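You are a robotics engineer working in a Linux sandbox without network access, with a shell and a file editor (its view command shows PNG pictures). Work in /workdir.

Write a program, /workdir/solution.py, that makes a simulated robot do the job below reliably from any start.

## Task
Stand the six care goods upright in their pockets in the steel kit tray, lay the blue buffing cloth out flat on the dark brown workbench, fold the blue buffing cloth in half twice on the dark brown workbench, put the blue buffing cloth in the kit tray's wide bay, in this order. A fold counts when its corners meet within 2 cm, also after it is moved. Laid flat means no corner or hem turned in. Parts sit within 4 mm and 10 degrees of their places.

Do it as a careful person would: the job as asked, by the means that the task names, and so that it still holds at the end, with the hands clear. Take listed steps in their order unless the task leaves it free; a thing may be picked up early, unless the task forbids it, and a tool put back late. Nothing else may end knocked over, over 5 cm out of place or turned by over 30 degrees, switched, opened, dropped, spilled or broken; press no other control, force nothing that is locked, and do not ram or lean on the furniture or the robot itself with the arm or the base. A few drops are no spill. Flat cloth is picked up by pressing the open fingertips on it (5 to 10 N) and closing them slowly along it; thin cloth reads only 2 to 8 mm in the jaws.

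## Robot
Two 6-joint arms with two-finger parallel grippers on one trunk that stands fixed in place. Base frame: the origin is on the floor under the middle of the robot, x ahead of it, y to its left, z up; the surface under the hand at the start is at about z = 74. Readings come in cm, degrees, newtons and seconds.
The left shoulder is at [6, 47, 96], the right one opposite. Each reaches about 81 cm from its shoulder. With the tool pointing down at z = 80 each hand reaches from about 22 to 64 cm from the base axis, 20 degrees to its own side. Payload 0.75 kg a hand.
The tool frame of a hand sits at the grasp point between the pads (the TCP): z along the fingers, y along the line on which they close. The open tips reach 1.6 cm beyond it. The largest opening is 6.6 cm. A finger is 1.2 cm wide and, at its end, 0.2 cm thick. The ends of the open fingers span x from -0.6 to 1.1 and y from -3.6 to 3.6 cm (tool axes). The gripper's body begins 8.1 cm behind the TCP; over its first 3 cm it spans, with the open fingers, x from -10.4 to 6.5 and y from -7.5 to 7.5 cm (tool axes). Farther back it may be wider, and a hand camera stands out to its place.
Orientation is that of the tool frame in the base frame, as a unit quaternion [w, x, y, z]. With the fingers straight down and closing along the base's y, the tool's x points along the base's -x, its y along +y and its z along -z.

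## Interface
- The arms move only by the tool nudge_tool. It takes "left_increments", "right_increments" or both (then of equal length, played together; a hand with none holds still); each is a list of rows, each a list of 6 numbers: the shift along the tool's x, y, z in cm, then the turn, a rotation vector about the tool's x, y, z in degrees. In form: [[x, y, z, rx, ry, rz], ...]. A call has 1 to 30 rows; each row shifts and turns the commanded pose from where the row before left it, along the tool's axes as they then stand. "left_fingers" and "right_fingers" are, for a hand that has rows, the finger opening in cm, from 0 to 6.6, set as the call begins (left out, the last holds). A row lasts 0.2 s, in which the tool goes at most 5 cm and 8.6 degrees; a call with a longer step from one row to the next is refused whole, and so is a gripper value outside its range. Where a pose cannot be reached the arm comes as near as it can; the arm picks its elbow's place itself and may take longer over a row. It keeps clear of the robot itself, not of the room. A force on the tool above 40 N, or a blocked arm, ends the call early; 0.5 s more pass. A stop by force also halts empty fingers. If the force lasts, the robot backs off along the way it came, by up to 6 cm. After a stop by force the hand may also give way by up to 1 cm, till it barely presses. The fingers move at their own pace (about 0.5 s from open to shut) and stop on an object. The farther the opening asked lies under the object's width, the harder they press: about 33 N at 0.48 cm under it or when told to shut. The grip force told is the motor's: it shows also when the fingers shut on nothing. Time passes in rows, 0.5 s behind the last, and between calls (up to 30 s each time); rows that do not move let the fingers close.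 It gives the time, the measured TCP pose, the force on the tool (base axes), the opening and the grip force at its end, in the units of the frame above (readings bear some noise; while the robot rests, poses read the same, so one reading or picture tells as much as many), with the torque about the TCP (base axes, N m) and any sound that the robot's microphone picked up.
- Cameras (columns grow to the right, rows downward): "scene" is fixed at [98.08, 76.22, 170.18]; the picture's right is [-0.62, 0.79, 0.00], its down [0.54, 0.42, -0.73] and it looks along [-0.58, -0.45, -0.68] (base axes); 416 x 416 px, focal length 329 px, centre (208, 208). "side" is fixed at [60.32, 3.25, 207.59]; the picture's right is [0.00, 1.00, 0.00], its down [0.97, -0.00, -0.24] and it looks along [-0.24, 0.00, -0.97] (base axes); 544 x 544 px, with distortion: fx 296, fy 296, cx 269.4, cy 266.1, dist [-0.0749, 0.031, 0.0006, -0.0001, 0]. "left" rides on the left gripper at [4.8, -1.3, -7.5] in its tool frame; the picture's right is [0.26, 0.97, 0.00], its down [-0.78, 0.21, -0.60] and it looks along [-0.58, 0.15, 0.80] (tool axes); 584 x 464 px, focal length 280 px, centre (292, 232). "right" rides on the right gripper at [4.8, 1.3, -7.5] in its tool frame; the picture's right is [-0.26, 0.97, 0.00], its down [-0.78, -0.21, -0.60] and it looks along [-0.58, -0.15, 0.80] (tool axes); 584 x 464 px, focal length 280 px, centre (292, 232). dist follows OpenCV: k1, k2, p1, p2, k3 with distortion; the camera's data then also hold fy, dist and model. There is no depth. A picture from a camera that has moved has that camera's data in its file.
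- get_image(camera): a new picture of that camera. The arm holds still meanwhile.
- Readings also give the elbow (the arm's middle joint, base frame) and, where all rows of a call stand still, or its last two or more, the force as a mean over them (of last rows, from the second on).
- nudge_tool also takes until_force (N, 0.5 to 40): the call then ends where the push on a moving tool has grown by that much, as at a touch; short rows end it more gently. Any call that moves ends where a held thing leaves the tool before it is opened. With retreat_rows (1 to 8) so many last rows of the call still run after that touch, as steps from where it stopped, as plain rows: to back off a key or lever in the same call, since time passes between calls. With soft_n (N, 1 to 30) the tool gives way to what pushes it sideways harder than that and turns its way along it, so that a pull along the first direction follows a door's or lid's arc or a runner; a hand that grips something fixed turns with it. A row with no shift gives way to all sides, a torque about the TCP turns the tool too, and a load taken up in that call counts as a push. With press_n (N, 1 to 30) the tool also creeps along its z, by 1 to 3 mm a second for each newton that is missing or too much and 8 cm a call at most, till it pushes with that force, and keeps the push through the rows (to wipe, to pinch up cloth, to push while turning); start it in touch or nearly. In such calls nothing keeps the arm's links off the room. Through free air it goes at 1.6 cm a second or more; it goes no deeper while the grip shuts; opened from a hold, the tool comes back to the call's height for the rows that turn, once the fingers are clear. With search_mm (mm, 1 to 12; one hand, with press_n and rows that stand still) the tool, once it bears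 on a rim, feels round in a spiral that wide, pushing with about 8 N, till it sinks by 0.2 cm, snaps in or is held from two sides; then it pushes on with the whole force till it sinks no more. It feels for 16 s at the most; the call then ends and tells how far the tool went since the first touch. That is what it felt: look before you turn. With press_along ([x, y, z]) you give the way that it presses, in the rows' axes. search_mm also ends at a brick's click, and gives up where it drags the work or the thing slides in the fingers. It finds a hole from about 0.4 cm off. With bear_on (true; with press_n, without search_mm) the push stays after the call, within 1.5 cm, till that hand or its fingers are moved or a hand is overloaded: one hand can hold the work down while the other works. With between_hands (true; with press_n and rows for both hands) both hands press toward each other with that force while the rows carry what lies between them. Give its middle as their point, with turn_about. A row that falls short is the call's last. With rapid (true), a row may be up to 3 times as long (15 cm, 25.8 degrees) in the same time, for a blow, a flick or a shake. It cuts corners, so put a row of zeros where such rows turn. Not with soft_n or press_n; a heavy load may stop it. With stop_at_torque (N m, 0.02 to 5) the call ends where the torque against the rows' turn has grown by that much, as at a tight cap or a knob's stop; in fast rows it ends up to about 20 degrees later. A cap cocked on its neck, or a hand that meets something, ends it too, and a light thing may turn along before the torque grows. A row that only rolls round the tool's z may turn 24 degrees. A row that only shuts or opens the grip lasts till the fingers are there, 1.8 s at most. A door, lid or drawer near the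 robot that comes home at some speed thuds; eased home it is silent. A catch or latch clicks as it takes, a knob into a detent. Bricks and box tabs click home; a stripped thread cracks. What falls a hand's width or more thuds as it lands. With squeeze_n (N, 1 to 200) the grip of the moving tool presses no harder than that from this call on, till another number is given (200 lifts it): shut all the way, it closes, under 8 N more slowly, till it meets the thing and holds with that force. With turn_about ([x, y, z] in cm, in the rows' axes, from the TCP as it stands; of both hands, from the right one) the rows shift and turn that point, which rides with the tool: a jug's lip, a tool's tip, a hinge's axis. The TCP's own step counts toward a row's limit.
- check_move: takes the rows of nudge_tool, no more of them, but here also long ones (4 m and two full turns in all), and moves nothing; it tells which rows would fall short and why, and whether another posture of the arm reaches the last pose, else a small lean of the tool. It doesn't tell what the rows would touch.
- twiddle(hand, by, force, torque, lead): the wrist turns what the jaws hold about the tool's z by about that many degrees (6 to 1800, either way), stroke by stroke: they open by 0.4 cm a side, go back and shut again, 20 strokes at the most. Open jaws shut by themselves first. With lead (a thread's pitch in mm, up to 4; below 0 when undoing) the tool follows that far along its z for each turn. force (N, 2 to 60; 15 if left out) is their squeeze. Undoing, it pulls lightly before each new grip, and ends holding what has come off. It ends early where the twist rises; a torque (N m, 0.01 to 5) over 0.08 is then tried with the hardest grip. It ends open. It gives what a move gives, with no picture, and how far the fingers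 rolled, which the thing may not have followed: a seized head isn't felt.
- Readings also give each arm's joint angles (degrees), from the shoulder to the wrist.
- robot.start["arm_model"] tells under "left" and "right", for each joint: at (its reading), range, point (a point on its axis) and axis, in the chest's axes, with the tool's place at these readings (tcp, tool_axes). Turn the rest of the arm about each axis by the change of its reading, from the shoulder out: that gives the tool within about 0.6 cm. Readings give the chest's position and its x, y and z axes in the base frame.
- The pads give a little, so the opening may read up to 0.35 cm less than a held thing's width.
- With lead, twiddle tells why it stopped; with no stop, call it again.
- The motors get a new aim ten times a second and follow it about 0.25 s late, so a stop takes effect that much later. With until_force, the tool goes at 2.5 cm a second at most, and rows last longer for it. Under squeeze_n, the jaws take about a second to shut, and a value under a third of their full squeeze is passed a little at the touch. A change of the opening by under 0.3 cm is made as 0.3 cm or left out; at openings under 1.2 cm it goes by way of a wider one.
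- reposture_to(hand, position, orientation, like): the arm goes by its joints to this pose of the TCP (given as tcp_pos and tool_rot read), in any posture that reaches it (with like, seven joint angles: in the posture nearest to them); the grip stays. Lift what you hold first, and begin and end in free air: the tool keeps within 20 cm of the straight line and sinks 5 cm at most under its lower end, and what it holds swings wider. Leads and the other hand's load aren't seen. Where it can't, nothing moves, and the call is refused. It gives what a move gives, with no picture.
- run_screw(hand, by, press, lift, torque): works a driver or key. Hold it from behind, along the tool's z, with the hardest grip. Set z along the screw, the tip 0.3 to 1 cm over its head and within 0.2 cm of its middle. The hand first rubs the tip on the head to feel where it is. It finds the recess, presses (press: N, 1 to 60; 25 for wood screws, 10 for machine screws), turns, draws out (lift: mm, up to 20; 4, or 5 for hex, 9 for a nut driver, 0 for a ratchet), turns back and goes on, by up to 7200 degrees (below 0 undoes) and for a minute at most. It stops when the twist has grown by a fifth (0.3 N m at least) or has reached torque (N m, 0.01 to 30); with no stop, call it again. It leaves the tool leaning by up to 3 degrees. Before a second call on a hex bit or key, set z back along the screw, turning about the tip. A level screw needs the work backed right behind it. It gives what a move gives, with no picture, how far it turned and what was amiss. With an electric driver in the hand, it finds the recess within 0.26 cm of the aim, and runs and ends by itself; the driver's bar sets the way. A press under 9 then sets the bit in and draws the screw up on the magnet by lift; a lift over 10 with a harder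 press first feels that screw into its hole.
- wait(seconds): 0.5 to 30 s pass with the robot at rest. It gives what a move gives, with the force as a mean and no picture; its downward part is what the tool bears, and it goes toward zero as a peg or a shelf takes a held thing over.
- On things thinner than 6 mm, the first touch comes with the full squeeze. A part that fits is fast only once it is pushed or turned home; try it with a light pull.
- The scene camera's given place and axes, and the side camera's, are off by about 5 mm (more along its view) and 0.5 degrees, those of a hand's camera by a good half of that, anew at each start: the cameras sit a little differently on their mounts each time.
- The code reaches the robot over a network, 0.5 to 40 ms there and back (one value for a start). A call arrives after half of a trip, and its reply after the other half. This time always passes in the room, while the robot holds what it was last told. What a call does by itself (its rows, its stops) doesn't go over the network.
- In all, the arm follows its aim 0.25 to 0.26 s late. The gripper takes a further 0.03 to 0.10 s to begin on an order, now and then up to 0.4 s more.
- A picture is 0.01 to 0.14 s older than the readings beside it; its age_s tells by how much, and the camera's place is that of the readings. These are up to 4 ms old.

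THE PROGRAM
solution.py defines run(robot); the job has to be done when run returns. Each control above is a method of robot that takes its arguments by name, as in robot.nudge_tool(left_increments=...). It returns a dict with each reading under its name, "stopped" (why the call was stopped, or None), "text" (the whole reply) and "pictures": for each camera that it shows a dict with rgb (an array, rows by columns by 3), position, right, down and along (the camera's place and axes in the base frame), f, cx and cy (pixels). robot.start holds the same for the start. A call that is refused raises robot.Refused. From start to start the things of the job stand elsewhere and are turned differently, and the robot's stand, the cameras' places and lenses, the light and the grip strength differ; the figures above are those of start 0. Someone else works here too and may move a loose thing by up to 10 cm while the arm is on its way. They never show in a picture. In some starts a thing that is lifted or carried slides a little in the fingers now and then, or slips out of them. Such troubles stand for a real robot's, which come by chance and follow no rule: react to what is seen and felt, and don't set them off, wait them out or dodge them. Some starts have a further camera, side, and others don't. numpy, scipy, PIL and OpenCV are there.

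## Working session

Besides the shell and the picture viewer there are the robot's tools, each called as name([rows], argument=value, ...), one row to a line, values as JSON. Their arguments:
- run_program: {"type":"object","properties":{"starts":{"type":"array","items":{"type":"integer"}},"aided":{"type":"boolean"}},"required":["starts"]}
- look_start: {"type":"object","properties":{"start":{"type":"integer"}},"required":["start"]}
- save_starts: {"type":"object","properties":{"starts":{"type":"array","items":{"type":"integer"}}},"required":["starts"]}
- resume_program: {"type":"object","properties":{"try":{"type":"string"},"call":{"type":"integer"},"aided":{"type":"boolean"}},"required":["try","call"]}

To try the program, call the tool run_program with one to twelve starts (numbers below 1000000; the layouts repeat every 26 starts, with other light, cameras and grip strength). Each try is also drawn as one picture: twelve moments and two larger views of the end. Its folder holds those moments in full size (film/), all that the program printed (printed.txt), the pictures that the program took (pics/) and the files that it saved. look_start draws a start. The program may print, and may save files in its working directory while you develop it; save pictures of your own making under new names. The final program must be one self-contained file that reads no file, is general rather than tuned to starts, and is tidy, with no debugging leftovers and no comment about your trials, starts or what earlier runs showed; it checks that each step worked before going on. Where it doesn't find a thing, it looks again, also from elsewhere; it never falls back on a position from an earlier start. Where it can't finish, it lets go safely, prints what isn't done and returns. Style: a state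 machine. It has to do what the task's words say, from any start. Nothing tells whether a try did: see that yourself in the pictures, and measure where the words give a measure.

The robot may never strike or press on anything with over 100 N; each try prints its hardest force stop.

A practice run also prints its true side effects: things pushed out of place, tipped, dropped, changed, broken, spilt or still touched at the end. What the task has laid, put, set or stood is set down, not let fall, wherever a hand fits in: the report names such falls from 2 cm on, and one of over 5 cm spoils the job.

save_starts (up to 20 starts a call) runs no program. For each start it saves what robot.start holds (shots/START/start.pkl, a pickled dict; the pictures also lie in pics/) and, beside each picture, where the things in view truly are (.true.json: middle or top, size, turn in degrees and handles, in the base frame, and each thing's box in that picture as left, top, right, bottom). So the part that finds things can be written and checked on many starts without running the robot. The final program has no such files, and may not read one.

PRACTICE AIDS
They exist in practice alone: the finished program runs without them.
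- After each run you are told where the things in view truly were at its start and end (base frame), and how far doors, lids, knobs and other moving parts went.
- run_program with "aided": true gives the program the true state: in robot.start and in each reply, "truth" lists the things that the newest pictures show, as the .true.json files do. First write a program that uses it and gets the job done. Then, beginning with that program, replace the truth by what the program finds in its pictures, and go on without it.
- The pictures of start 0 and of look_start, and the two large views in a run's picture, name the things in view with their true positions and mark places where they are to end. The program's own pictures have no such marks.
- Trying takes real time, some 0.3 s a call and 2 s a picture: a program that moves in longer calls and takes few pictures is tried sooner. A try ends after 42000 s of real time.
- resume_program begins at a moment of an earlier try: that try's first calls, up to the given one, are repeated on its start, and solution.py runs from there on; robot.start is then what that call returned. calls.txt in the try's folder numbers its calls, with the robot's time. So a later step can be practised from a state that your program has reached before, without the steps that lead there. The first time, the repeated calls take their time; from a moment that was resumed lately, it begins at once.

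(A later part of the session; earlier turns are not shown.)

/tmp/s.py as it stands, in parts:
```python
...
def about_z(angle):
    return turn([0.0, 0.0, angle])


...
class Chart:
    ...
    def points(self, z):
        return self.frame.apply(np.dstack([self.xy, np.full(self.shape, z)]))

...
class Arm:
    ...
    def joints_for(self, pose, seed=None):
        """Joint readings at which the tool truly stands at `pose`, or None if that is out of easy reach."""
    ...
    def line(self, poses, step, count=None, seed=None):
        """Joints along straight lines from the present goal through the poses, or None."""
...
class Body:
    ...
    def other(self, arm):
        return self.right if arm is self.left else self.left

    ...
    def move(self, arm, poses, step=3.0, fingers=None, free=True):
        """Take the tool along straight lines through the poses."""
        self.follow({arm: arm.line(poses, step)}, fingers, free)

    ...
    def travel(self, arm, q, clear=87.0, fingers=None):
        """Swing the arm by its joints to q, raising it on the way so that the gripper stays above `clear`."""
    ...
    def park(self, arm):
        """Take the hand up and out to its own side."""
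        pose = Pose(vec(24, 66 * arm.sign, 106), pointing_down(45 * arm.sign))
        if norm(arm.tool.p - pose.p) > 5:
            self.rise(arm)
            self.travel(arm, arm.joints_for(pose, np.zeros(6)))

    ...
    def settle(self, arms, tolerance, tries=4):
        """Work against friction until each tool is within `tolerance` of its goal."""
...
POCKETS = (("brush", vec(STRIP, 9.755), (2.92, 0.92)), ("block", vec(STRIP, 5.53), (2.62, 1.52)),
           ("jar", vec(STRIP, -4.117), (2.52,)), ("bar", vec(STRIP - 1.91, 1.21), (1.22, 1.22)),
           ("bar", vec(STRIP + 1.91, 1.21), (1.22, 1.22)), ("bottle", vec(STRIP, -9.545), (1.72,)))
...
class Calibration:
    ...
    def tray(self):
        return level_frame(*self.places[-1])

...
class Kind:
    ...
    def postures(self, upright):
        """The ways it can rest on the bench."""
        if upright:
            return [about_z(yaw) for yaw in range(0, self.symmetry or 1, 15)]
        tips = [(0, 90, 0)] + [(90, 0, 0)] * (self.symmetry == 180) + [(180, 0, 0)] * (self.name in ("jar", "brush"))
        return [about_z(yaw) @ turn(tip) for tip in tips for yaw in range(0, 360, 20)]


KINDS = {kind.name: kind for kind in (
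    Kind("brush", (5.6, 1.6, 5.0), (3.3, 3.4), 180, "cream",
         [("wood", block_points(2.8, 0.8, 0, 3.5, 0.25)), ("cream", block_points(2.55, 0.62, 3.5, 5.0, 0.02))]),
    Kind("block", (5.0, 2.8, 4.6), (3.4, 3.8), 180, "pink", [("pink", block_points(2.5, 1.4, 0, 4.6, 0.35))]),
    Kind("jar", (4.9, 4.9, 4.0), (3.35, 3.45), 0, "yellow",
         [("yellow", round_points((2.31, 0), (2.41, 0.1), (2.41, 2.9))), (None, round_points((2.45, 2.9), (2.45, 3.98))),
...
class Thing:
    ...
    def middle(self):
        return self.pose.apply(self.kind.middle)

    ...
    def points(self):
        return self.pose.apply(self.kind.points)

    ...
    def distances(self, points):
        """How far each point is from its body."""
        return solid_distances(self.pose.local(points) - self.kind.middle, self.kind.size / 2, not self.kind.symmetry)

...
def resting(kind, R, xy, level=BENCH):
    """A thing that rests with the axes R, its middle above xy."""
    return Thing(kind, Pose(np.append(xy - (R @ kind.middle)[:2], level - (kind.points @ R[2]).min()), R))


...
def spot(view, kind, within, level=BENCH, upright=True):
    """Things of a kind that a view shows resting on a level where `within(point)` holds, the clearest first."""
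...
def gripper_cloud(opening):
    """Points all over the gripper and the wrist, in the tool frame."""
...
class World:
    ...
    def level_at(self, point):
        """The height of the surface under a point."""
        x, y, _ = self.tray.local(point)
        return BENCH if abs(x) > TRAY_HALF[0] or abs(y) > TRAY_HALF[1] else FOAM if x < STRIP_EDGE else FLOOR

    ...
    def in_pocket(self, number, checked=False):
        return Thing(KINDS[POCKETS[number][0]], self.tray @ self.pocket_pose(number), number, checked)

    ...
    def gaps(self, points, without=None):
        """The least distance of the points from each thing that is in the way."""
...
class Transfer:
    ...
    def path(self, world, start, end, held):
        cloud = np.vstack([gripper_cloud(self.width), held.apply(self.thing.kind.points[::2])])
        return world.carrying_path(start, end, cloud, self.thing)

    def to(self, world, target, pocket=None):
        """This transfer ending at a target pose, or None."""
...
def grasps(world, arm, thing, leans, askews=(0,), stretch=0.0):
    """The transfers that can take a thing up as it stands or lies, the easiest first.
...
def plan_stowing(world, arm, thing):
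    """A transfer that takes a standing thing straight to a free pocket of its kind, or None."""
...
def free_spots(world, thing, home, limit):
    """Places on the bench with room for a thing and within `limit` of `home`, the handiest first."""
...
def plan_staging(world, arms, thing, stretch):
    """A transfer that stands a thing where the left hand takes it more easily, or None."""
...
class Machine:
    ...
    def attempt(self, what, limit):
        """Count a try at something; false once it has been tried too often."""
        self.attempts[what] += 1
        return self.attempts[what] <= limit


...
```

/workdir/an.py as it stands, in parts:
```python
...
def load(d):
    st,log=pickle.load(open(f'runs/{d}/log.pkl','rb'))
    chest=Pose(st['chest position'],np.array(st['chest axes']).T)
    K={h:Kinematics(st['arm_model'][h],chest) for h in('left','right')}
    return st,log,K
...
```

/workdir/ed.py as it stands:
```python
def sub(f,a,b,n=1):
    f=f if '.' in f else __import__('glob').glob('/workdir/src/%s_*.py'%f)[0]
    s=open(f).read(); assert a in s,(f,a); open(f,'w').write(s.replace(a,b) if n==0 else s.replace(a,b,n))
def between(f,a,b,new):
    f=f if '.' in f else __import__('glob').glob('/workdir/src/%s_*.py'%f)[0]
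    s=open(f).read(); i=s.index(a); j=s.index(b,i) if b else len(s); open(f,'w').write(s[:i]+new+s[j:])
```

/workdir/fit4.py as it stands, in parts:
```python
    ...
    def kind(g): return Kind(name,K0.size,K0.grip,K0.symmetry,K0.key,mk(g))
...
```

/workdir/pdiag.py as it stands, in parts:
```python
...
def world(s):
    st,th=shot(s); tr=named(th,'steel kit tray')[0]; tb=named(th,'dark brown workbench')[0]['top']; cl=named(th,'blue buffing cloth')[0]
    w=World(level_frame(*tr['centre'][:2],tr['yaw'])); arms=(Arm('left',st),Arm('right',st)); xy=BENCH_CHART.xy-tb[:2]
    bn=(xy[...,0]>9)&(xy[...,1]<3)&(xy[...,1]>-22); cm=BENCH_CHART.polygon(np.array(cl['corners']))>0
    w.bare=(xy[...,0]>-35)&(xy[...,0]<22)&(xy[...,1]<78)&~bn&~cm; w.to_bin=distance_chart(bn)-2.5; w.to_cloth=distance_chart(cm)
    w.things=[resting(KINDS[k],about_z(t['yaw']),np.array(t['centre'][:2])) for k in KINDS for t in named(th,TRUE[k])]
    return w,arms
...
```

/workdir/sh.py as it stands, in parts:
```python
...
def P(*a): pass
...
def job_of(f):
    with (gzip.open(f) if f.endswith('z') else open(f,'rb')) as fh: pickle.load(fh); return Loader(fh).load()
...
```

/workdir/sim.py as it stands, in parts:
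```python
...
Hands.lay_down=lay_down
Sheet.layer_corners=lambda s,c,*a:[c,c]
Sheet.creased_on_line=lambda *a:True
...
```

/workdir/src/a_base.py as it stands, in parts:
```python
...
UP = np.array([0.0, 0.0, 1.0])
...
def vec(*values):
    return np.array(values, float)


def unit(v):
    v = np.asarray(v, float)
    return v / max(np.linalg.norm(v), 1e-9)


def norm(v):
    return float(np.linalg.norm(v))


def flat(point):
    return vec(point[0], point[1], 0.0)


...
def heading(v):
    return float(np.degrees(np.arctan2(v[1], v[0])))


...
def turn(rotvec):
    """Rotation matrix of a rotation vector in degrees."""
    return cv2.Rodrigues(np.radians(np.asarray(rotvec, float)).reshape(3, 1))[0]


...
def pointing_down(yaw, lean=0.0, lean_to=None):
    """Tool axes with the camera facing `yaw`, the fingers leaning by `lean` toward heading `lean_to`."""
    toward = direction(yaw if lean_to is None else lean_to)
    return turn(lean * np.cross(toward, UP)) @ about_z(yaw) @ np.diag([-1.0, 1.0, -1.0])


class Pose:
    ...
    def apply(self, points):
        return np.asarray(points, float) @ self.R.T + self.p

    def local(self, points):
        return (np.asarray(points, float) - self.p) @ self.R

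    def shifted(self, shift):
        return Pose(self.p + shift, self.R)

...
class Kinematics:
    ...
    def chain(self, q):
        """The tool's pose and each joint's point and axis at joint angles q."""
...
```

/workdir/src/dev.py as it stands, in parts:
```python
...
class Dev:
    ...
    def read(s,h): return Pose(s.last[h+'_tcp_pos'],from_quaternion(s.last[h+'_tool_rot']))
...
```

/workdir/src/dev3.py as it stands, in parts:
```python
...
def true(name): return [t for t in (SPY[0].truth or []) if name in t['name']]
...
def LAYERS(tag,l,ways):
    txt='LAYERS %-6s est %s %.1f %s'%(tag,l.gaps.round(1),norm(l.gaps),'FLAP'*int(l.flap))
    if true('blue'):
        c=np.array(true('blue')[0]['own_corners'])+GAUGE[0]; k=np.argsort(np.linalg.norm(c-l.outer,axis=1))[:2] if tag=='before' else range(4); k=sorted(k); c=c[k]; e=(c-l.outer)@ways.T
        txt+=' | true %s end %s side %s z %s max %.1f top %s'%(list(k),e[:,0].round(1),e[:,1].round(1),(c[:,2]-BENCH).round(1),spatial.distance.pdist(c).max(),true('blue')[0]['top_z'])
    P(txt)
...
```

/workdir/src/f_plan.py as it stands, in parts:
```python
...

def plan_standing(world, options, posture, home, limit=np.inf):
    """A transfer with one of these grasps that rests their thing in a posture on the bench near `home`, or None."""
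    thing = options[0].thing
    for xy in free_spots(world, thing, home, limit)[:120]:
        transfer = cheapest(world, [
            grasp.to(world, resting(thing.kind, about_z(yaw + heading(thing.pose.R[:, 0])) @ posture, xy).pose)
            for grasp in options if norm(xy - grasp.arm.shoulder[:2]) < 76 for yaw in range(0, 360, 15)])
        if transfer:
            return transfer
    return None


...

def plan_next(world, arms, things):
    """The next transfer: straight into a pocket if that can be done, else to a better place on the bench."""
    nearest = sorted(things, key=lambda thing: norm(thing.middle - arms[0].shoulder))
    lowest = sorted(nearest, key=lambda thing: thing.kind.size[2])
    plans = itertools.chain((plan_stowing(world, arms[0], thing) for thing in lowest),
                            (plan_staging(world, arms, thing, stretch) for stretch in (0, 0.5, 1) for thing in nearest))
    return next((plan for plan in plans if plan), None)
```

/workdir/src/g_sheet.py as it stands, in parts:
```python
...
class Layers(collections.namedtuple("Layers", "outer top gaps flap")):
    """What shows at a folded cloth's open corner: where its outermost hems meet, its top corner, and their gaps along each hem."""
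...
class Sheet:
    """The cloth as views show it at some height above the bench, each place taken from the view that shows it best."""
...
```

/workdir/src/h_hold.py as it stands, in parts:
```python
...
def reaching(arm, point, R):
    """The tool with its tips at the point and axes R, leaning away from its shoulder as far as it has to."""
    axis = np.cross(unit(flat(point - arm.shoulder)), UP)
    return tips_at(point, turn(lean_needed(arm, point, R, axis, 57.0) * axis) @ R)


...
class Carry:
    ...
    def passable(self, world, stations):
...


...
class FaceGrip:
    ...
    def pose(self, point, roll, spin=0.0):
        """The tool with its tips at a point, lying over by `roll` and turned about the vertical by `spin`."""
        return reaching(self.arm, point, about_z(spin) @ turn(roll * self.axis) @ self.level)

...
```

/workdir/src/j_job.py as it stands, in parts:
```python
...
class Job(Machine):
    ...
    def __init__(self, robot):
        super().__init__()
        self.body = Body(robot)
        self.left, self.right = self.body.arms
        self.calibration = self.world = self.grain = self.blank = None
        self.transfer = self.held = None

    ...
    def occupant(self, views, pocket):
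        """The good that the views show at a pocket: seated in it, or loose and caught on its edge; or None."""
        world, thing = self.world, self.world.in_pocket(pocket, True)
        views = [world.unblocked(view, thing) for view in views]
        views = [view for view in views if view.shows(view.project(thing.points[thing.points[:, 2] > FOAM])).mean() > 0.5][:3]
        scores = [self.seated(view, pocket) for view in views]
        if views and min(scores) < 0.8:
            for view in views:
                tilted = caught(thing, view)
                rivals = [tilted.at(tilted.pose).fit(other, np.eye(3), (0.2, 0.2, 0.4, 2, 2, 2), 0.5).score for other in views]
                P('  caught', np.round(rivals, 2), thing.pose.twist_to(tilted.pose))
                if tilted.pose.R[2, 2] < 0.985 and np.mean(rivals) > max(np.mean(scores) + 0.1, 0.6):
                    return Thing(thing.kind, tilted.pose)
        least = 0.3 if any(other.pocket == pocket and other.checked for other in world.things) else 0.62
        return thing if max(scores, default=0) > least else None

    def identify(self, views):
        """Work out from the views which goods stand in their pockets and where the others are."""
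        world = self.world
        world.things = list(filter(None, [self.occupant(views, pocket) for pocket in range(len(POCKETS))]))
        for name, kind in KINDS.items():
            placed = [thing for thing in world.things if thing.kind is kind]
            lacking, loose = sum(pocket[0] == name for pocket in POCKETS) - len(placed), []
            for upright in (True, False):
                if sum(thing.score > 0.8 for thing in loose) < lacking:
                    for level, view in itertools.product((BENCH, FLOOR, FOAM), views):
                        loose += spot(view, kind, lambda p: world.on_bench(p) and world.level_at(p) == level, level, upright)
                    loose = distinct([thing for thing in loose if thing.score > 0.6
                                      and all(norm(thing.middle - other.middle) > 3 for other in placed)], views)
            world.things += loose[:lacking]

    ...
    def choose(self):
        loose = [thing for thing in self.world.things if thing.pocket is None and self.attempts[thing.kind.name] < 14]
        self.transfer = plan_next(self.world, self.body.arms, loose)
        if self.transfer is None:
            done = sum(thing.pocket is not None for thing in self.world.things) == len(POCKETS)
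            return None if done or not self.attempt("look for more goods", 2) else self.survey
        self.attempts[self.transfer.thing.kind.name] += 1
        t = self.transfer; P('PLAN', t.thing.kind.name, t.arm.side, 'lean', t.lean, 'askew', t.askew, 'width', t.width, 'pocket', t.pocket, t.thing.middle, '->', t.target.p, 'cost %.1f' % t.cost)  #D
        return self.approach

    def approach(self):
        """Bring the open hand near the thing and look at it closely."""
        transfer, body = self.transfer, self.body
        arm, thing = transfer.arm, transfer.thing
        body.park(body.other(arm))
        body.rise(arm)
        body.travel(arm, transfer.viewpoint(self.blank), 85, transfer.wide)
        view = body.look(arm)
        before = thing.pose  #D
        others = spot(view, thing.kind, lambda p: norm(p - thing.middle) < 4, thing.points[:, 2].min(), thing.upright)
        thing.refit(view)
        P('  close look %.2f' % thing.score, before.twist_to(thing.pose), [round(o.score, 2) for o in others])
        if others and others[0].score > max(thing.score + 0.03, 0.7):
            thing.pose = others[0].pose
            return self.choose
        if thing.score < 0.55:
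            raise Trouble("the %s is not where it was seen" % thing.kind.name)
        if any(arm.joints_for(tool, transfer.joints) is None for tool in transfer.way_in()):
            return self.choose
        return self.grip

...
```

View /workdir/runs/182_start96/film.png

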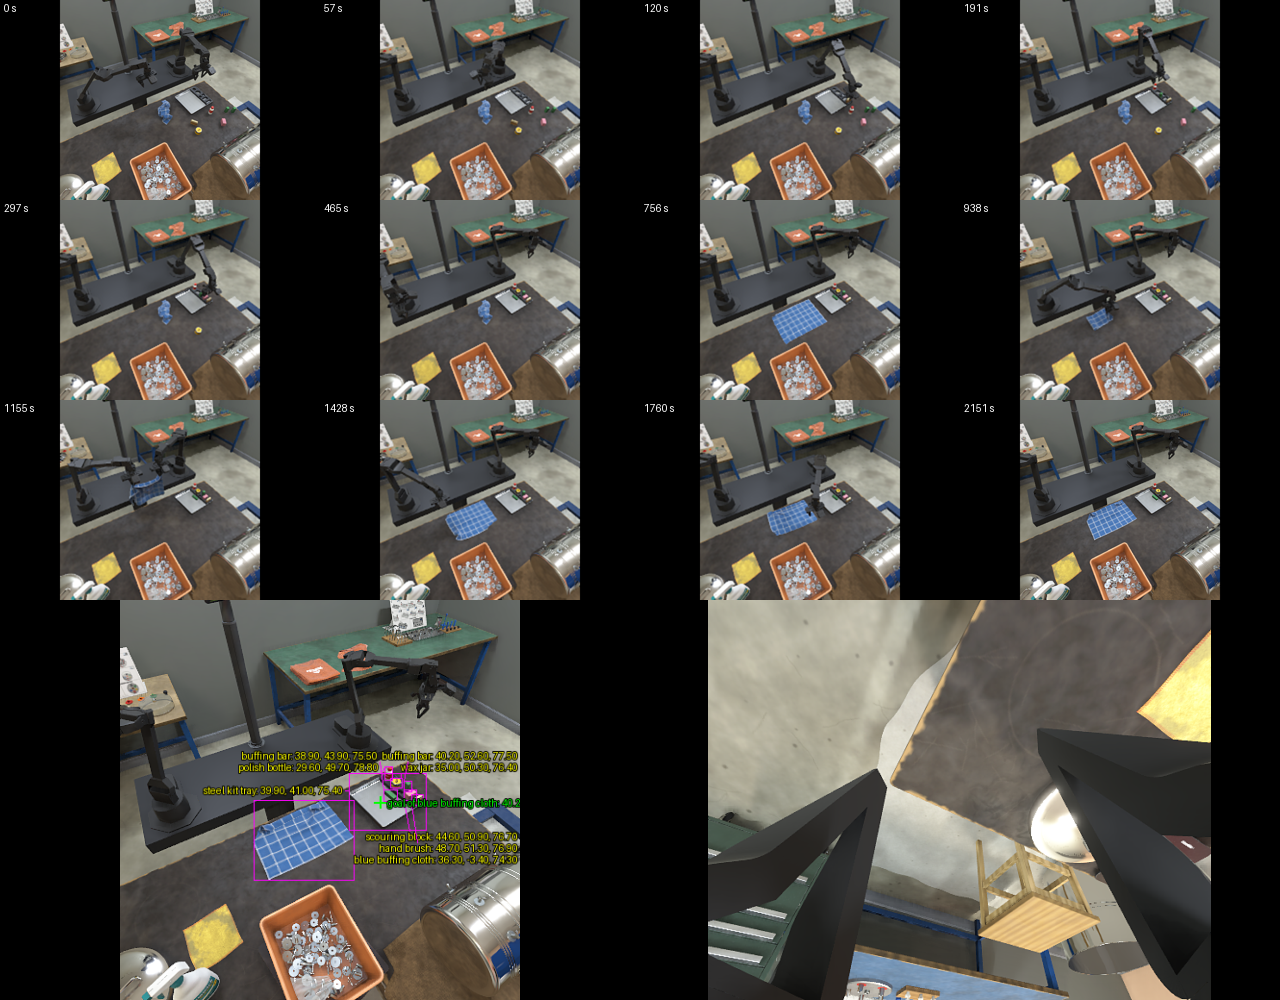

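```bash
cd /workdir && sed -n '150,167p;190,200p' runs/182_start96/out.txt | cut -c1-170; sed -n '135,239p' src/e_goods.py; grep -n "def hand_views" -A14 an.py; ls runs/182_start96/*.pkz | head -3
```

```text
[261 326s] TROUBLE approach the jar is not where it was seen
[265 330s]   tray share 0.98 1 87 [0. 0. 0.] [ 0.02  0.03 -0.03 -0.09 -0.06 -0.07]
[273 341s]   seated 0 0.59 1.00 [ 0.03  0.08 -0.15 -1.09 -0.08 -0.51]
[273 341s]   seated 0 0.67 0.97 [-0.03  0.05 -0.11  0.14 -0.92 -0.31]
[273 341s]   caught [0.58 0.65] [  0.41   0.17   0.97   4.33 -14.86   1.67]
[273 341s]   caught [0.57 0.65] [ 0.17  0.09  1.    1.32 -9.84  0.31]
[273 341s]   seated 1 0.96 0.90 [-0.19 -0.13  0.32 -0.8   0.48  0.11]
[273 341s]   seated 1 0.96 1.00 [-0.19 -0.05  0.13  0.21  1.74  0.73]
[273 341s]   seated 2 0.00 0.00 [0. 0. 0. 0. 0. 0.]
[273 341s]   caught [0.] [  0.     0.     0.48   0.85 -11.97   0.  ]
[273 341s]   seated 4 0.95 1.00 [-0.16 -0.11  0.06 -1.63  0.47  0.16]
[273 341s]   seated 5 0.84 0.95 [-0.05 -0.08  0.26 -0.27 -0.32 -0.02]
[273 341s] brush 0 0.0 [49.73 51.03 76.9 ] -86 True
[273 341s] block 1 0.0 [45.52 50.73 76.7 ] -86 True
[273 341s] bar 4 0.0 [41.34 48.52 77.5 ] -86 True
[273 341s] bottle 5 0.0 [30.48 49.66 78.8 ] -86 True
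[273 341s] jar None 0.89 [52.23 20.71 76.  ] -5 True
[273 341s] bar None 0.82 [40.89 52.22 79.5 ] 6 True
[305 376s] PLAN bar left lean 0 askew 0 width 2.2 pocket 3 [40.89 52.22 79.5 ] -> [40.92 52.27 74.4 ] cost 1.4
[307 380s]   close look 0.74 [ 0.17 -0.1  -0.01 -0.01  0.01  0.88] [0.8, 0.73]
[307 380s] PLAN bar left lean 0 askew 0 width 2.2 pocket 3 [41.41 48.26 79.5 ] -> [40.92 52.27 74.4 ] cost 1.5
[309 381s]   close look 0.77 [-0.16  0.04 -0.   -0.    0.08 -0.14] [0.63]
[312 382s]   standoff 1.00 0.76
[314 384s]   at grasp 0.74 0.87 [-0.09 -0.01  0.04 -0.3   0.06 -2.1 ] tool miss [ 0.04  0.13  0.28 -0.05 -0.44 -1.87]
[318 388s]   gripped 2.11 33.1 [ 0.04 -0.05 -0.04 -0.17 -0.18  0.08]
[320 389s]   held 0.91 0.84 [ 0.31  0.    0.36  0.14  7.07 -0.34] 2.21
[321 389s] EXTRA nudge_tool {'stopped in row 1 (left hand)': 'the held thing left the tool; the commanded pose is now the measured one'}
[321 389s] STOPPED nudge_tool stopped in row 1 (left hand): the held thing left the tool; the commanded pose is now the measured one
[322 390s] TROUBLE carry stopped in row 1 (left hand): the held thing left the tool; the commanded pose is now the measured one
                               np.append(0, np.cumsum(lengths)), np.arange(len(lengths) + 1))
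            index, share = places.astype(int), places[:, None] % 1
            points = corners[index] * (1 - share) + np.roll(corners, -1, 0)[index] * share
            world, normals = self.pose.apply(points), (sides / lengths[:, None])[index, ::-1] * vec(1, -1)
            at = view.project(world)
            aside = normals @ view.pose.R[:, :2].T * (4 * view.pose.local(world)[:, 2:] / view.focal[0])
            free = view.frames(at, reach + 2) & ~view.covered(world + aside) & ~view.covered(world - aside)
            for _, _, nearer in drawn[number + 1:]:
                outline = nearer.astype(np.float32)
                free &= np.array([cv2.pointPolygonTest(outline, tuple(p), True) < -1.5 for p in at])
            steps, likeness = profiles(view.likeness(colour), at, normals, reach + 1)
            colours = profiles(view.smooth, at, normals, reach + 1)[1]
            offsets, seen = peaks(steps[1:-1], likeness[:, :-2] - likeness[:, 2:], 0.15, 0.3,
                                  np.linalg.norm(colours[:, 2:] - colours[:, :-2], axis=2))
            found.append([values[free & seen] for values in (points, at + offsets[:, None] * normals, normals)])
        return [np.vstack(values) for values in zip(*found)]

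    def fit(self, view, axes, deviations, slack=1.0):
        """Refit its pose to the picture, given how far it may be off along and about `axes`; `slack` is in cm."""
        start, middle = self.pose, self.middle
        centred = Pose(middle, axes).inverse() @ start
        posed = lambda x: Pose(middle, axes) @ Pose(x[:3], turn(x[3:])) @ centred
        scale = view.focal[0] / max(view.pose.local(middle)[2], 5.0)
        fault = np.zeros(6)
        for share in (1.0, 0.6, 0.35, 0.2, 0.0):
            reach = int(np.clip(slack * share * scale, 3, 30))
            points, edges, normals = self.edges(view, reach)
            self.sharpness = 0.0
            if len(points) < 12:
                break
            misses = lambda x: ((view.project(posed(x).apply(points)) - edges) * normals).sum(1) / (reach / 3)
            fault, miss, _ = robust_fit(misses, fault, spread(*deviations), 3)
            self.sharpness = float((np.abs(miss) < 1.5).mean())
            self.pose = posed(fault)
        self.score = self.agreement(view)
        return self

    def refit(self, view, slack=1.0):
        """Refit it as standing or lying on a level surface."""
        return self.fit(view, np.eye(3), (1.5, 1.5, 0.03, 0.1, 0.1, 20), slack)

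    def refit_held(self, view, tool):
        """Refit it between the fingers, where it may have slid along them or swung round."""
        fitted = lambda thing: thing.fit(view, tool.R, (0.4, 0.1, 0.4, 0.7, 5, 0.7), 0.7)
        start, pad = self.pose, Pose(tool.apply(PAD), tool.R)
        if fitted(self).score > 0.8 and self.sharpness > 0.9:
            return self
        guesses = [self.at(pad @ Pose(slide, turn((0, swing, 0))) @ pad.inverse() @ start)
                   for swing in range(-45, 46, 15) for slide in box_points((-0.8, 0, 0.8), (0,), (-0.8, 0, 0.8))]
        guesses = sorted(guesses, key=lambda guess: -guess.agreement(view))[:4]
        return max([self] + [fitted(guess) for guess in guesses],
                   key=lambda thing: thing.score + 0.4 * thing.sharpness + 0.02 * (thing is self))


def resting(kind, R, xy, level=BENCH):
    """A thing that rests with the axes R, its middle above xy."""
    return Thing(kind, Pose(np.append(xy - (R @ kind.middle)[:2], level - (kind.points @ R[2]).min()), R))


def caught(thing, view):
    """A seated thing as it fits a view best if it is tilted, with one side of its foot raised."""
    guesses = []
    for tilt, way, rise in itertools.product((12, 22), range(0, 360, 45), (0, 0.7)):
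        R = turn(tilt * direction(way))
        guesses.append(thing.at(thing.pose @ Pose((rise - (thing.kind.points @ R[2]).min()) * UP, R)))
    return max(guesses, key=lambda guess: guess.agreement(view)).fit(view, np.eye(3), (0.2, 0.2, 0.4, 6, 6, 2), 0.5)


def spot(view, kind, within, level=BENCH, upright=True):
    """Things of a kind that a view shows resting on a level where `within(point)` holds, the clearest first."""
    mask = cv2.morphologyEx((view.likeness(kind.key) > 0.5).astype(np.uint8) * (1 - view.hidden), cv2.MORPH_OPEN,
                            np.ones((2, 2), np.uint8))
    _, _, stats, centres = cv2.connectedComponentsWithStats(mask)
    things = []
    for area, centre in zip(stats[1:, 4], centres[1:]):
        place = view.on_level(centre, level + 2.5)[0]
        size = area * (view.pose.local(place)[2] / view.focal[0]) ** 2
        if area < 6 or not 1.0 < size < 70 or not within(place):
            continue
        guesses = []
        for R in kind.postures(upright):
            rested = resting(kind, R, np.zeros(2), level)
            for colour, points in kind.parts:
                if colour == kind.key:
                    anchor = rested.pose.apply(points.mean(0))
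                    guesses.append(Thing(kind, rested.pose.shifted(view.on_level(centre, anchor[2])[0] - anchor)))
        for guess in guesses:
            guess.score = guess.agreement(view)
        guesses = sorted((guess for guess in guesses if guess.score > 0.25), key=lambda guess: -guess.score)
        things += [guess.refit(view) for guess in guesses[:2 if upright else 5]]
    return distinct(things)


def distinct(things, views=()):
    """Of the things that claim the same place, the one that fits best, also in the other views that show it."""

    def merit(thing):
        scores = [thing.agreement(view) for view in views if view.shows(view.project(thing.points)).mean() > 0.8]
        return thing.score + (0.7 * np.mean(scores) if scores else 0.5)

    kept = []
    for thing in sorted(things, key=merit, reverse=True):
        if all(norm(thing.middle - other.middle) > 3.0 for other in kept):
            kept.append(thing)
    return kept
22:def hand_views(d,want=lambda e:True):
23-    L=pickle.load(open(f'runs/{d}/log.pkl','rb')); out=[]
24-    fs=sorted([f[:-4] for f in glob.glob(f'runs/{d}/pics/*.png') if f.endswith(('_left.png','_right.png'))],key=lambda f:int(os.path.basename(f).split('_')[0]))
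25-    fs=fs[-len(L['log']):]
26-    for e,f in zip(L['log'],fs):
27-        assert f.endswith(e["side"])
28-        if not want(e): continue
29-        j=json.load(open(f+'.json')); j['rgb']=cv2.imread(f+'.png')[:,:,::-1]
30-        v=View(j); v.given=v.pose; v.pose=Pose(*e['pose']); v.q=e['q']; v.e=e; v.bench_tint=e.get('tint',v.bench_tint); v.f=f; v.n=e['n']; v.side=e['side']
31-        v.tool=v.pose@Pose(*e['mount']).inverse()
32-        for side in(-1,1): v.hide(v.tool.apply(finger_points(side,e['opening'])),6)
33-        out.append(v)
34-    return L,out
35-TRUE={'bottle':'polish bottle','jar':'wax jar','bar':'buffing bar','block':'scouring block','brush':'hand brush'}
36-def draw(im,v,t,col=(0,255,255),k=1,off=(0,0)):
runs/182_start96/ck_1022.pkz
runs/182_start96/ck_1063.pkz
runs/182_start96/ck_1108.pkz
```

```bash
cd /workdir && cat > t.py <<'E'
from ed import *
between('j',"        least = 0.3 if any(other.pocket == pocket","    def identify",'''        known = any(other.pocket == pocket and other.checked for other in world.things)
        return thing if max(scores, default=known) > (0.3 if known else 0.62) else None

''')
sub('j','''        others = spot(view, thing.kind, lambda p: norm(p - thing.middle) < 4, thing.points[:, 2].min(), thing.upright)
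''','''        others = [other for other in spot(view, thing.kind, lambda p: norm(p - thing.middle) < 4, thing.points[:, 2].min(), thing.upright)
                  if min(self.world.things, key=lambda known: norm(flat(known.middle - other.middle))) is thing]
''')
between('f',"def plan_next(",None,'''def plan_freeing(world, arm, thing):
    """A transfer that lays a fallen thing, as it lies, where there is more room to stand it up; or None."""
    options = [] if thing.upright else grasps(world, arm, thing, (0, -15, 15, -30, 30))[:8]
    return plan_standing(world, options, levelled(thing.pose.R), arm.shoulder[:2], least=8.0) if options else None


def plan_next(world, arms, things):
    """The next transfer: straight into a pocket if that can be done, else to a better place on the bench."""
    nearest = sorted(things, key=lambda thing: norm(thing.middle - arms[0].shoulder))
    lowest = sorted(nearest, key=lambda thing: thing.kind.size[2])
    plans = itertools.chain((plan_stowing(world, arms[0], thing) for thing in lowest),
                            (plan_staging(world, arms, thing, stretch) for stretch in (0, 0.5, 1) for thing in nearest),
                            (plan_freeing(world, arms[0], thing) for thing in nearest))
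    return next((plan for plan in plans if plan), None)


def plan_raking(world, arm, thing):
    """The poses with which fingertips that bear on a thing's top draw it out of a corner, or None."""
    column = thing.middle + np.arange(5, 0, -0.1)[:, None] * UP
    top = column[(thing.distances(column) < 0).argmax()]
    room = lambda way: sum(np.minimum(world.gaps(thing.points + step * way, thing)[1:], 2.5).sum() for step in (0.5, 1.5, 3.5))
    for way in sorted(map(direction, range(0, 360, 15)), key=room, reverse=True)[:4]:
        for yaw in heading(way) + vec(0, 180, 90, -90):
            poses = [reaching(arm, top + along * way + height * UP, pointing_down(yaw))
                     for along, height in ((-0.3, 9), (-0.3, 1), (-0.3, -0.5), (4, -0.5), (4, 9))]
            joints = arm.joints_for(poses[0], np.zeros(6))
            if joints is not None and arm.line(poses[1:], 2.0, seed=joints) \\
                    and min(world.gaps(pose.apply(gripper_cloud(1.0)), thing).min() for pose in poses) > 0.1:
                return poses
    return None
''')
sub('f','''def plan_standing(world, options, posture, home, limit=np.inf):
    """A transfer with one of these grasps that rests their thing in a posture on the bench near `home`, or None."""
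    thing = options[0].thing
    for xy in free_spots(world, thing, home, limit)[:120]:''','''def levelled(R):
    """The axes of a thing once it has settled on the face that is the lowest."""
    down = max(np.vstack([R.T, -R.T]), key=lambda axis: -axis[2])
    return turn(np.degrees(np.arccos(min(-down[2], 1))) * unit(np.cross(UP, down))) @ R


def plan_standing(world, options, posture, home, limit=np.inf, least=0.0):
    """A transfer with one of these grasps that rests their thing in a posture on the bench near `home`, at `least` so far away; or None."""
    thing = options[0].thing
    for xy in [xy for xy in free_spots(world, thing, home, limit) if norm(xy - thing.middle[:2]) >= least][:120]:''')
sub('j','''        if self.transfer is None:
            done =''','''        if self.transfer is None:
            self.raking = next(filter(None, (plan_raking(self.world, self.left, thing) for thing in loose if not thing.upright)), None)
            if self.raking and self.attempt("rake", 6):
                return self.rake
            done =''')
sub('j','''    def approach(self):''','''    def rake(self):
        """Draw a fallen thing out to where the fingers can close on it."""
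        body, arm = self.body, self.left
        above, near, *stroke, clear = self.raking
        P('RAKE', near.p, clear.p)
        body.park(self.right)
        body.travel(arm, arm.joints_for(above, np.zeros(6)), 85, 1.0)
        body.move(arm, [near], 2.0)
        body.settle([arm], 0.25)
        body.move(arm, stroke, 0.4, free=False)
        body.move(arm, [clear], 2.0, free=False)
        return self.survey

    def approach(self):''')
sub('j',"self.transfer = self.held = None","self.transfer = self.held = self.raking = None")
E
python3 t.py; grep -n "^def unit" -A3 src/a_base.py; cat > fall.py <<'E'
exec(open('sh.py').read())
import time
rng=np.random.default_rng(int(sys.argv[1])); f=sorted(glob.glob('runs/%s/ck_*.pkz'%sys.argv[2]),key=os.path.getmtime)[0]; c=job_of(f); job=c.job; w=job.world; arms=job.body.arms; arm=arms[0]
print(f,w.tray.p)
res=collections.Counter()
loose=[t for t in w.things if t.pocket is None]
def test(t,tag):
    t0=time.time(); p=plan_next(w,arms,[t]); r='none'
    if p: r='stand' if p.target.R[2,2]>0.9 else 'lay'
    else:
        k=plan_raking(w,arm,t)
        if k: r='rake'; t.pose=t.pose.shifted(0.7*flat(k[3].p-k[2].p)); r+='+' if plan_next(w,arms,[t]) else '-'
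    res[r]+=1; print(t.kind.name,tag,w.tray.local(t.middle).round(1),r,'%.0fs'%(time.time()-t0),flush=True)
if len(loose)==1: test(loose[0],'real')
for i in range(int(sys.argv[3])):
    n=rng.integers(6); w.things=[w.in_pocket(k,True) for k in range(6) if k!=n and rng.random()<0.7]; kind=KINDS[POCKETS[n][0]]
    while True:
        Rs=kind.postures(False); R=Rs[rng.integers(len(Rs))]; p=w.tray.apply(vec(rng.uniform(-17,2),rng.uniform(-16,16),0)); t=resting(kind,R,p[:2],w.level_at(p))
        cloud=np.vstack([t.points,(t.points+t.middle)/2,(t.points+np.roll(t.points,7,0))/2,t.middle]); g=w.gaps(cloud+0.05*UP)[1:].min()
        if 0<g<0.6: break
    w.things.append(t); test(t,'%.1f'%w.level_at(p))
print(res)
E
timeout 500 python3 fall.py 1 182_start96 16
```

```text
25:def unit(v):
26-    v = np.asarray(v, float)
27-    return v / max(np.linalg.norm(v), 1e-9)
28-
runs/182_start96/ck_355.pkz [40.55 40.64  0.  ]
bar real [-0.  -1.  75.5] rake+ 24s
jar 76.4 [-6.8 -5.4 78.4] lay 65s
jar 74.0 [-7.8 15.4 76.4] stand 0s
block 74.0 [ -0.6 -17.6  76.5] rake- 0s
bar 74.0 [-16.5   5.6  75.1] lay 26s
jar 76.4 [-9.9 -5.9 78.9] stand 0s
brush 74.0 [-18.    4.5  76.5] rake+ 71s
bar 74.0 [-13.3  15.9  75.1] stand 10s
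bar 76.4 [-13.  -11.8  77.5] lay 9s
bottle 74.4 [-0.8  0.5 76. ] rake+ 0s
bar 76.4 [-9.8 -3.8 77.5] stand 0s
bar 76.4 [-11.8 -11.7  77.5] lay 8s
brush 74.4 [ 1.1  9.5 77.2] stand 0s
jar 74.0 [ -5.5 -14.9  76. ] lay 16s
bar 74.0 [-16.6  10.4  75.1] stand 0s
block 74.0 [-16.5 -14.9  76.5] rake+ 0s
bottle 74.4 [ -1.  -11.8  76. ] rake- 0s
Counter({'stand': 6, 'lay': 5, 'rake+': 4, 'rake-': 2})
```

```bash
cd /workdir && cat > t1.py <<'E'
exec(open('sh.py').read())
c=job_of('runs/182_start96/ck_355.pkz'); job=c.job; w=job.world; arms=job.body.arms; arm=arms[0]
t=[t for t in w.things if t.pocket is None][0]; print(t.pose.R,w.tray.local(t.middle))
o=grasps(w,arm,t,(0,-15,15,-30,30)); print([(g.lean,round(g.cost,1)) for g in o]); print(levelled(t.pose.R))
sp=[xy for xy in free_spots(w,t,arm.shoulder[:2],np.inf)]; print(len(sp),sp[:3])
for g in o[:2]:
    tr=[g.to(w,resting(t.kind,about_z(y)@levelled(t.pose.R),sp[0]).pose) for y in range(0,360,30)]; print([x and (round(x.cost,1),x.passable(w)) for x in tr])
    tool=resting(t.kind,levelled(t.pose.R),sp[0]).pose@g.grasp; print(w.gaps(tool.apply(gripper_cloud(g.wide)),t))
E
python3 t1.py
```

```text
[[ 0.    0.12 -0.99]
 [-0.   -0.99 -0.12]
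 [-1.    0.   -0.  ]] [-3.03 -0.73 75.5 ]
[]
[[ 0.    0.12 -0.99]
 [-0.   -0.99 -0.12]
 [-1.    0.   -0.  ]]
541 [array([48., 63.]), array([48., 61.]), array([46., 61.])]
```

```bash
cd /workdir && python3 - <<'E'
from ed import *
sub('sim.py',"Sheet.layer_corners=lambda s,c,*a:[c,c]","Sheet.layers=lambda s,c,*a:Layers(c,c,np.zeros(2),False); hem_ahead=lambda *a:None; Sheet.to_middle=lambda *a:np.zeros(3); LAYERS=lambda *a:None")
sub('f',"world.gaps(thing.points + step * way, thing)","world.gaps(np.vstack([thing.points, thing.middle]) + step * way, thing)")
E
(time W=1 timeout 280 python3 -u sim.py 17 > /tmp/s1.txt 2>&1) 2>&1 | grep real & (D=4.2 W=1 timeout 280 python3 -u sim.py 17 > /tmp/s2.txt 2>&1); wait; cut -c1-260 /tmp/s1.txt | head -30; cut -c1-200 /tmp/s2.txt | head -30; ls shots/17/pics
```

```text
real	0m19.259s
== layout 17 tray [36.3 13.6] 91 table [ 55.  -35.5]
PULL [ 27.83 -12.63] right 61
 plan [34.8 -4.6] [ 39.2 -47. ] [(array([34.05, -9.1 ]), -39, 17.0), (array([ 38.95, -42.25]), 6, 0.0)] lay [ 38.5 -25. ] 0 -1 hang 22.0 cost 18.6 ends
  why {'joints left': 4, 'room left t': 1, 'room left plate': 2, 'room right bin': 1}
 plan [27.22 -1.22] [ 50.   -31.78] [(array([28.22, -6.22]), -8, 2.0), (array([ 47.  , -29.28]), 37, 0.0)] lay [ 37. -22.] -6 -1 hang 26.0 cost 30.1 over
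  why {'room left plate': 2}
TROUBLE cramped [ 37.01 -21.99  74.  ]
TROUBLE cramped [ 37.01 -21.99  74.  ]
  why {'room left plate': 4, 'joints left': 4, 'joints right': 1}
END 0 {'laying': 6} calls 90 sim 175 cpu 19
== layout 17 tray [36.3 17.8] 91 table [ 55.  -35.5]
PULL [ 27.83 -12.63] right 61
 plan [35.6  0.2] [ 35.6 -42.8] [(array([34.35, -4.05]), -45, 4.0), (array([ 35.6 , -38.05]), 0, 0.0)] lay [ 37.  -23.5] 0 1 hang 22.0 cost 9.9 ends
  why {'room right bin': 2, 'joints left': 2}
 plan [48.74  0.2 ] [ 25.63 -30.23] [(array([45.49, -3.55]), -60, 20.0), (array([ 28.63, -27.73]), -37, 0.0)] lay [ 38.5 -19. ] 0 -1 hang 26.0 cost 6.3 hem
 plan [23.8  -3.66] [53.2  0.2] [(array([27.55, -4.66]), 75, 0.0), (array([49.45, -1.3 ]), 75, 23.0)] lay [ 38.5 -19. ] 0 -1 hang 26.0 cost 6.3 over
  why {'joints left': 4}
  why {'room right bin': 3, 'room left plate': 7}
FOLD1 [(array([38.5, -1.6]), -90, 5.0), (array([ 38.5, -36.4]), 90, 0.0)] lay [ 41.5 -28. ] 6 1 cost 10.7
  why {'room left walls': 12, 'joints left': 192, 'room left t': 124, 'room right t': 2, 'joints right': 2}
FOLD2 covered [0. 0.] gaps [0. 0.]
  why {'room left walls': 2, 'joints left': 6}
DRAG right [ 40.91 -18.79] [ 32.5 -23.5] -6
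  why {'joints left': 8}
STOW [ 24.8 -14. ] 90 0 left 31.0 chi 1.0
BAY beyond [-2.41 -2.54]
END 4 {'laying': 5, ('first fold', 5): 1, ('second fold', 5): 1, ('stow', 5): 2} calls 217 sim 411 cpu 22
000_left.json
000_left.png
000_left.true.json
000_right.json
000_right.png
000_right.true.json
000_scene.json
000_scene.png
000_scene.true.json
000_side.json
000_side.png
000_side.true.json
```

View /workdir/shots/17/pics/000_scene.png

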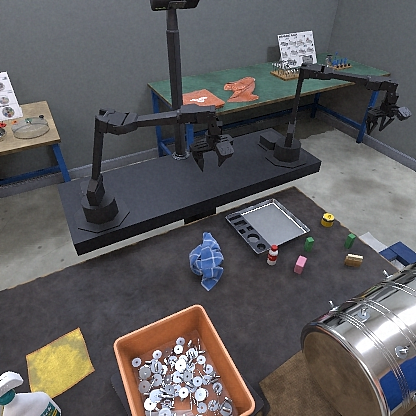

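```bash
cd /workdir && python3 - <<'E'
import json,glob
for n in range(26):
    th={}
    for f in glob.glob('shots/%d/pics/*.true.json'%n):
        for t in json.load(open(f))['things']: th[t['name']]=t
    t=th['steel kit tray']; print(n,t['centre'][:2],t['yaw'],th['blue buffing cloth']['centre'][:2],end=' | ' if n%2==0 else '\n')
E
cat allsim.sh; sed -n '/^class Body/,$p' src/c_arm.py
```

```text
0 [37.7, 28.3] -89.0 [49.4, -6.0] | 1 [37.1, 32.0] -91.0 [47.2, -7.3]
2 [40.0, 24.1] -180.0 [42.4, -8.3] | 3 [41.6, 50.3] 177.0 [41.3, 8.2]
4 [36.5, 26.9] 171.0 [38.3, -13.0] | 5 [43.8, 53.0] -93.0 [46.8, 13.0]
6 [32.5, 26.0] -88.0 [33.1, -14.3] | 7 [35.0, 27.9] -92.0 [41.9, -12.7]
8 [37.6, 47.5] -89.0 [37.8, 14.9] | 9 [37.7, 30.6] -90.0 [44.3, -0.5]
10 [33.7, 24.3] -86.0 [36.9, -16.9] | 11 [35.2, 26.6] 89.0 [33.3, -7.9]
12 [42.7, 53.8] 178.0 [40.2, 12.0] | 13 [32.7, 28.5] -92.0 [37.3, -17.2]
14 [35.7, 24.8] 74.0 [39.0, -15.8] | 15 [37.5, 45.7] -100.0 [42.7, 9.1]
16 [34.8, 27.7] -94.0 [32.7, -15.0] | 17 [36.3, 13.6] 91.0 [41.8, -18.1]
18 [40.3, 40.8] -86.0 [38.7, 10.0] | 19 [40.2, 51.8] -93.0 [42.1, 9.2]
20 [38.0, 33.4] -90.0 [40.9, -12.1] | 21 [37.5, 46.2] -92.0 [40.8, 15.5]
22 [32.8, 28.1] -94.0 [36.6, -18.8] | 23 [39.5, 43.4] -89.0 [38.1, 10.7]
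24 [32.7, 21.2] 94.0 [40.1, -21.0] | 25 [34.7, 22.7] 7.0 [38.0, -12.9]
#!/bin/bash
(timeout 560 python3 -u sim.py 0 1 2 3 4 5 6 7 8 9 10 11 12 > /tmp/s1.txt 2>&1 & timeout 560 python3 -u sim.py 13 14 15 16 17 18 19 20 21 22 23 24 25 > /tmp/s2.txt 2>&1; wait)
cat /tmp/s1.txt /tmp/s2.txt | sed 's/array//g; s/  */ /g' | grep -E "${1:-^==|END|ARMS|Error}" | sed "s/'//g; s/flat, first fold, second fold, bay/ALL/; s/table.*//" | tr '\n' ' ' | sed 's/== layout/\n/g' | cut -c1-${2:-170}
class Body:
    """The robot: moves of one or both arms, grips and pictures."""

    def __init__(self, robot):
        self.robot = robot
        self.left, self.right = Arm("left", robot.start), Arm("right", robot.start)
        self.arms = (self.left, self.right)
        self.fixed_cameras = [name for name in ("side", "scene") if name in robot.start["pictures"]]
        self.bench_tints = {}

    def other(self, arm):
        return self.right if arm is self.left else self.left

    def note(self, reply):
        for arm in self.arms:
            arm.note(reply)

    def synchronise(self, arm, lift=0.0):
        """Make the command a known pose again, close to where the arm stands."""
        for rise in (lift, lift + 1.5, lift + 4.0):
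            q = arm.model.inverse(arm.read.shifted(rise * UP), arm.q)
            if q is None:
                continue
            aim = arm.aim_for(q, np.zeros(6))
            pose = arm.model.forward(aim)
            like = np.insert(aim, 2, 0.0).tolist()
            try:
                self.note(self.robot.reposture_to(hand=arm.side, position=pose.p.tolist(),
                                                  orientation=to_quaternion(pose.R), like=like))
            except self.robot.Refused:
                continue
            arm.command, arm.aim, arm.goal, arm.drift = pose, aim, q, np.zeros(6)
            return
        arm.goal, arm.drift = arm.q.copy(), np.zeros(6)
        arm.aim = arm.aim_for(arm.q, arm.drift)
        arm.command = arm.model.forward(arm.aim)

    def send(self, rows, fingers=None, **options):
        """Play rows, given for each arm, together; raises Slip if a call ends early."""
        length = max(len(own) for own in rows.values())
        for first in range(0, length, 30):
            call = dict(options)
            for arm, own in rows.items():
                call[arm.side + "_increments"] = (own + [[0.0] * 6] * (length - len(own)))[first:first + 30]
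                if fingers is not None:
                    call[arm.side + "_fingers"] = float(fingers)
            try:
                reply = self.robot.nudge_tool(**call)
                self.note(reply)
                stopped = reply["stopped"] or next((key for key in reply if "out of reach" in key), None)
            except self.robot.Refused as refusal:
                stopped = str(refusal)
            if stopped:
                for arm in rows:
                    self.synchronise(arm, 0.5)
                raise Slip(stopped)

    def follow(self, joints, fingers=None, free=True, **options):
        """Take each arm along its list of joint readings."""
        if any(path is None for path in joints.values()):
            raise Trouble("the hand cannot go there")
        before = {arm: arm.q for arm in joints}
        self.send({arm: arm.rows_along(path) for arm, path in joints.items()}, fingers, **options)
        if free:
            for arm in joints:
                arm.learn_give(np.abs(arm.q - before[arm]) > 1.5)

    def move(self, arm, poses, step=3.0, fingers=None, free=True):
        """Take the tool along straight lines through the poses."""
        self.follow({arm: arm.line(poses, step)}, fingers, free)

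    def move_both(self, poses, step=3.0, fingers=None, free=True):
        """Take several tools along straight lines through their poses, in step with each other."""
        joints = {arm: [arm.goal] for arm in poses}
        for stage in zip(*poses.values()):
            count = max(arm.pieces(arm.tool_at(joints[arm][-1]), pose, step) for arm, pose in zip(poses, stage))
            for arm, pose in zip(poses, stage):
                part = arm.line([pose], step, count, joints[arm][-1])
                if part is None:
                    raise Trouble("the %s hand cannot go there" % arm.side)
                joints[arm] += part
        self.follow({arm: path[1:] for arm, path in joints.items()}, fingers, free)

    def travel(self, arm, q, clear=87.0, fingers=None):
        """Swing the arm by its joints to q, raising it on the way so that the gripper stays above `clear`."""
        if q is None:
            raise Trouble("the %s hand cannot go there" % arm.side)
        lowest = lambda joints: arm.tool_at(joints).apply(GRIPPER)[:, 2].min()
        clear = min(clear, lowest(arm.goal) - 0.3, lowest(q) - 0.3)
        for raised in (0, 6, 12, 18, 26, 36):
            middle = (arm.goal + q) / 2 - vec(0, raised, 0, 0, 0, 0)
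            path = arm.sweep(middle) + arm.sweep(q, middle) if raised else arm.sweep(q)
            if min(lowest(joints) for joints in path) >= clear:
                break
        self.follow({arm: path}, fingers)

    def park(self, arm):
        """Take the hand up and out to its own side."""
        pose = Pose(vec(24, 66 * arm.sign, 106), pointing_down(45 * arm.sign))
        if norm(arm.tool.p - pose.p) > 5:
            self.rise(arm)
            self.travel(arm, arm.joints_for(pose, np.zeros(6)))

    def rise(self, arm, clear=85.0):
        """Lift the hand straight up until the whole gripper is above `clear`."""
        tool = arm.tool_at(arm.goal)
        lacking = clear - tool.apply(GRIPPER)[:, 2].min()
        if lacking > 0.5:
            joints = arm.line([tool.shifted(lacking * UP)], 2.5) or arm.sweep(arm.goal - vec(0, lacking * 1.2, 0, 0, 0, 0))
            self.follow({arm: joints}, free=False)

    def settle(self, arms, tolerance, tries=4):
        """Work against friction until each tool is within `tolerance` of its goal."""
        for _ in range(tries):
            rows = {}
            for arm in arms:
                miss = arm.goal - arm.q
                if norm(arm.tool.apply([0, 0, 3]) - arm.tool_at(arm.goal).apply([0, 0, 3])) > tolerance:
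                    turned = (np.abs(miss) > 0.12) & (miss * arm.drift < 0)
                    wanted = np.where(turned, np.sign(miss), arm.drift)
                    aim = arm.aim + np.clip(miss, -3, 3) * 0.9 + 0.6 * arm.give[:, 1] * (wanted - arm.drift)
                    arm.drift = wanted
                    rows[arm] = [arm.row_to(aim)]
            if not rows:
                return
            self.send(rows)

    def fingers(self, arms, opening, **options):
        """Open or shut the fingers, with the joints eased first so that the jolt does not move them on."""
        for arm in arms:
            arm.drift = np.zeros(6)
        self.send({arm: [arm.row_to(arm.aim_for(arm.goal, arm.drift))] for arm in arms})
        self.set_fingers(arms, opening, **options)

    def set_fingers(self, arms, opening, **options):
        self.send({arm: [[0.0] * 6] for arm in arms}, opening, **options)

    def wait(self, seconds):
        self.note(self.robot.wait(seconds=seconds))

    def picture(self, camera):
        view = View(self.robot.get_image(camera=camera)["pictures"][camera])
        tints = self.bench_tints.setdefault(camera, [])
        if len(tints) < 12:
            tints += [tint for tint in [view.measure_bench()] if tint is not None]
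        if tints:
            view.bench_tint = np.median(tints, axis=0)
        return view

    def look(self, arm):
        """A picture from a hand's camera at its calibrated pose, with the fingers masked."""
        view = self.picture(arm.side)
        view.q = arm.q.copy()
        view.pose = arm.camera_at(arm.q)[0]
        tool = arm.tool
        for side in (-1, 1):
            view.hide(tool.apply(finger_points(side, arm.opening)), 18 if arm.mount is arm.given_mount else 6)
        return view


def fit_mount(arm, views):
    """The camera's true place on the gripper, from the open fingers' outline in several pictures."""
    view = copy.copy(views[0])
    brightest = np.percentile([v.shade for v in views], 80, axis=0).astype(np.float32)
    points, tangents, outward = finger_edges(OPEN)
    fault = np.zeros(6)
    for reach in (24, 14, 8, 4, 3):
        view.pose = arm.given_mount.moved(fault)
        pixels, normals = view.normals(points, tangents, outward)
        steps, values = profiles(brightest, pixels, normals, reach + 1)
        offsets, found = peaks(steps[1:-1], values[:, 2:] - values[:, :-2], 0.05, 0.4, np.diff(np.exp(values))[:, 1:])
        edges = pixels + offsets[:, None] * normals

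        def misses(x):
            seen = view.pixels(arm.given_mount.moved(x).local(points))
            return ((seen - edges) * normals).sum(1)[found] / (reach / 4)

        fault = robust_fit(misses, fault, spread(0.3, 0.3, 0.4, 0.3, 0.3, 0.3))[0]
    return arm.given_mount.moved(fault)
```

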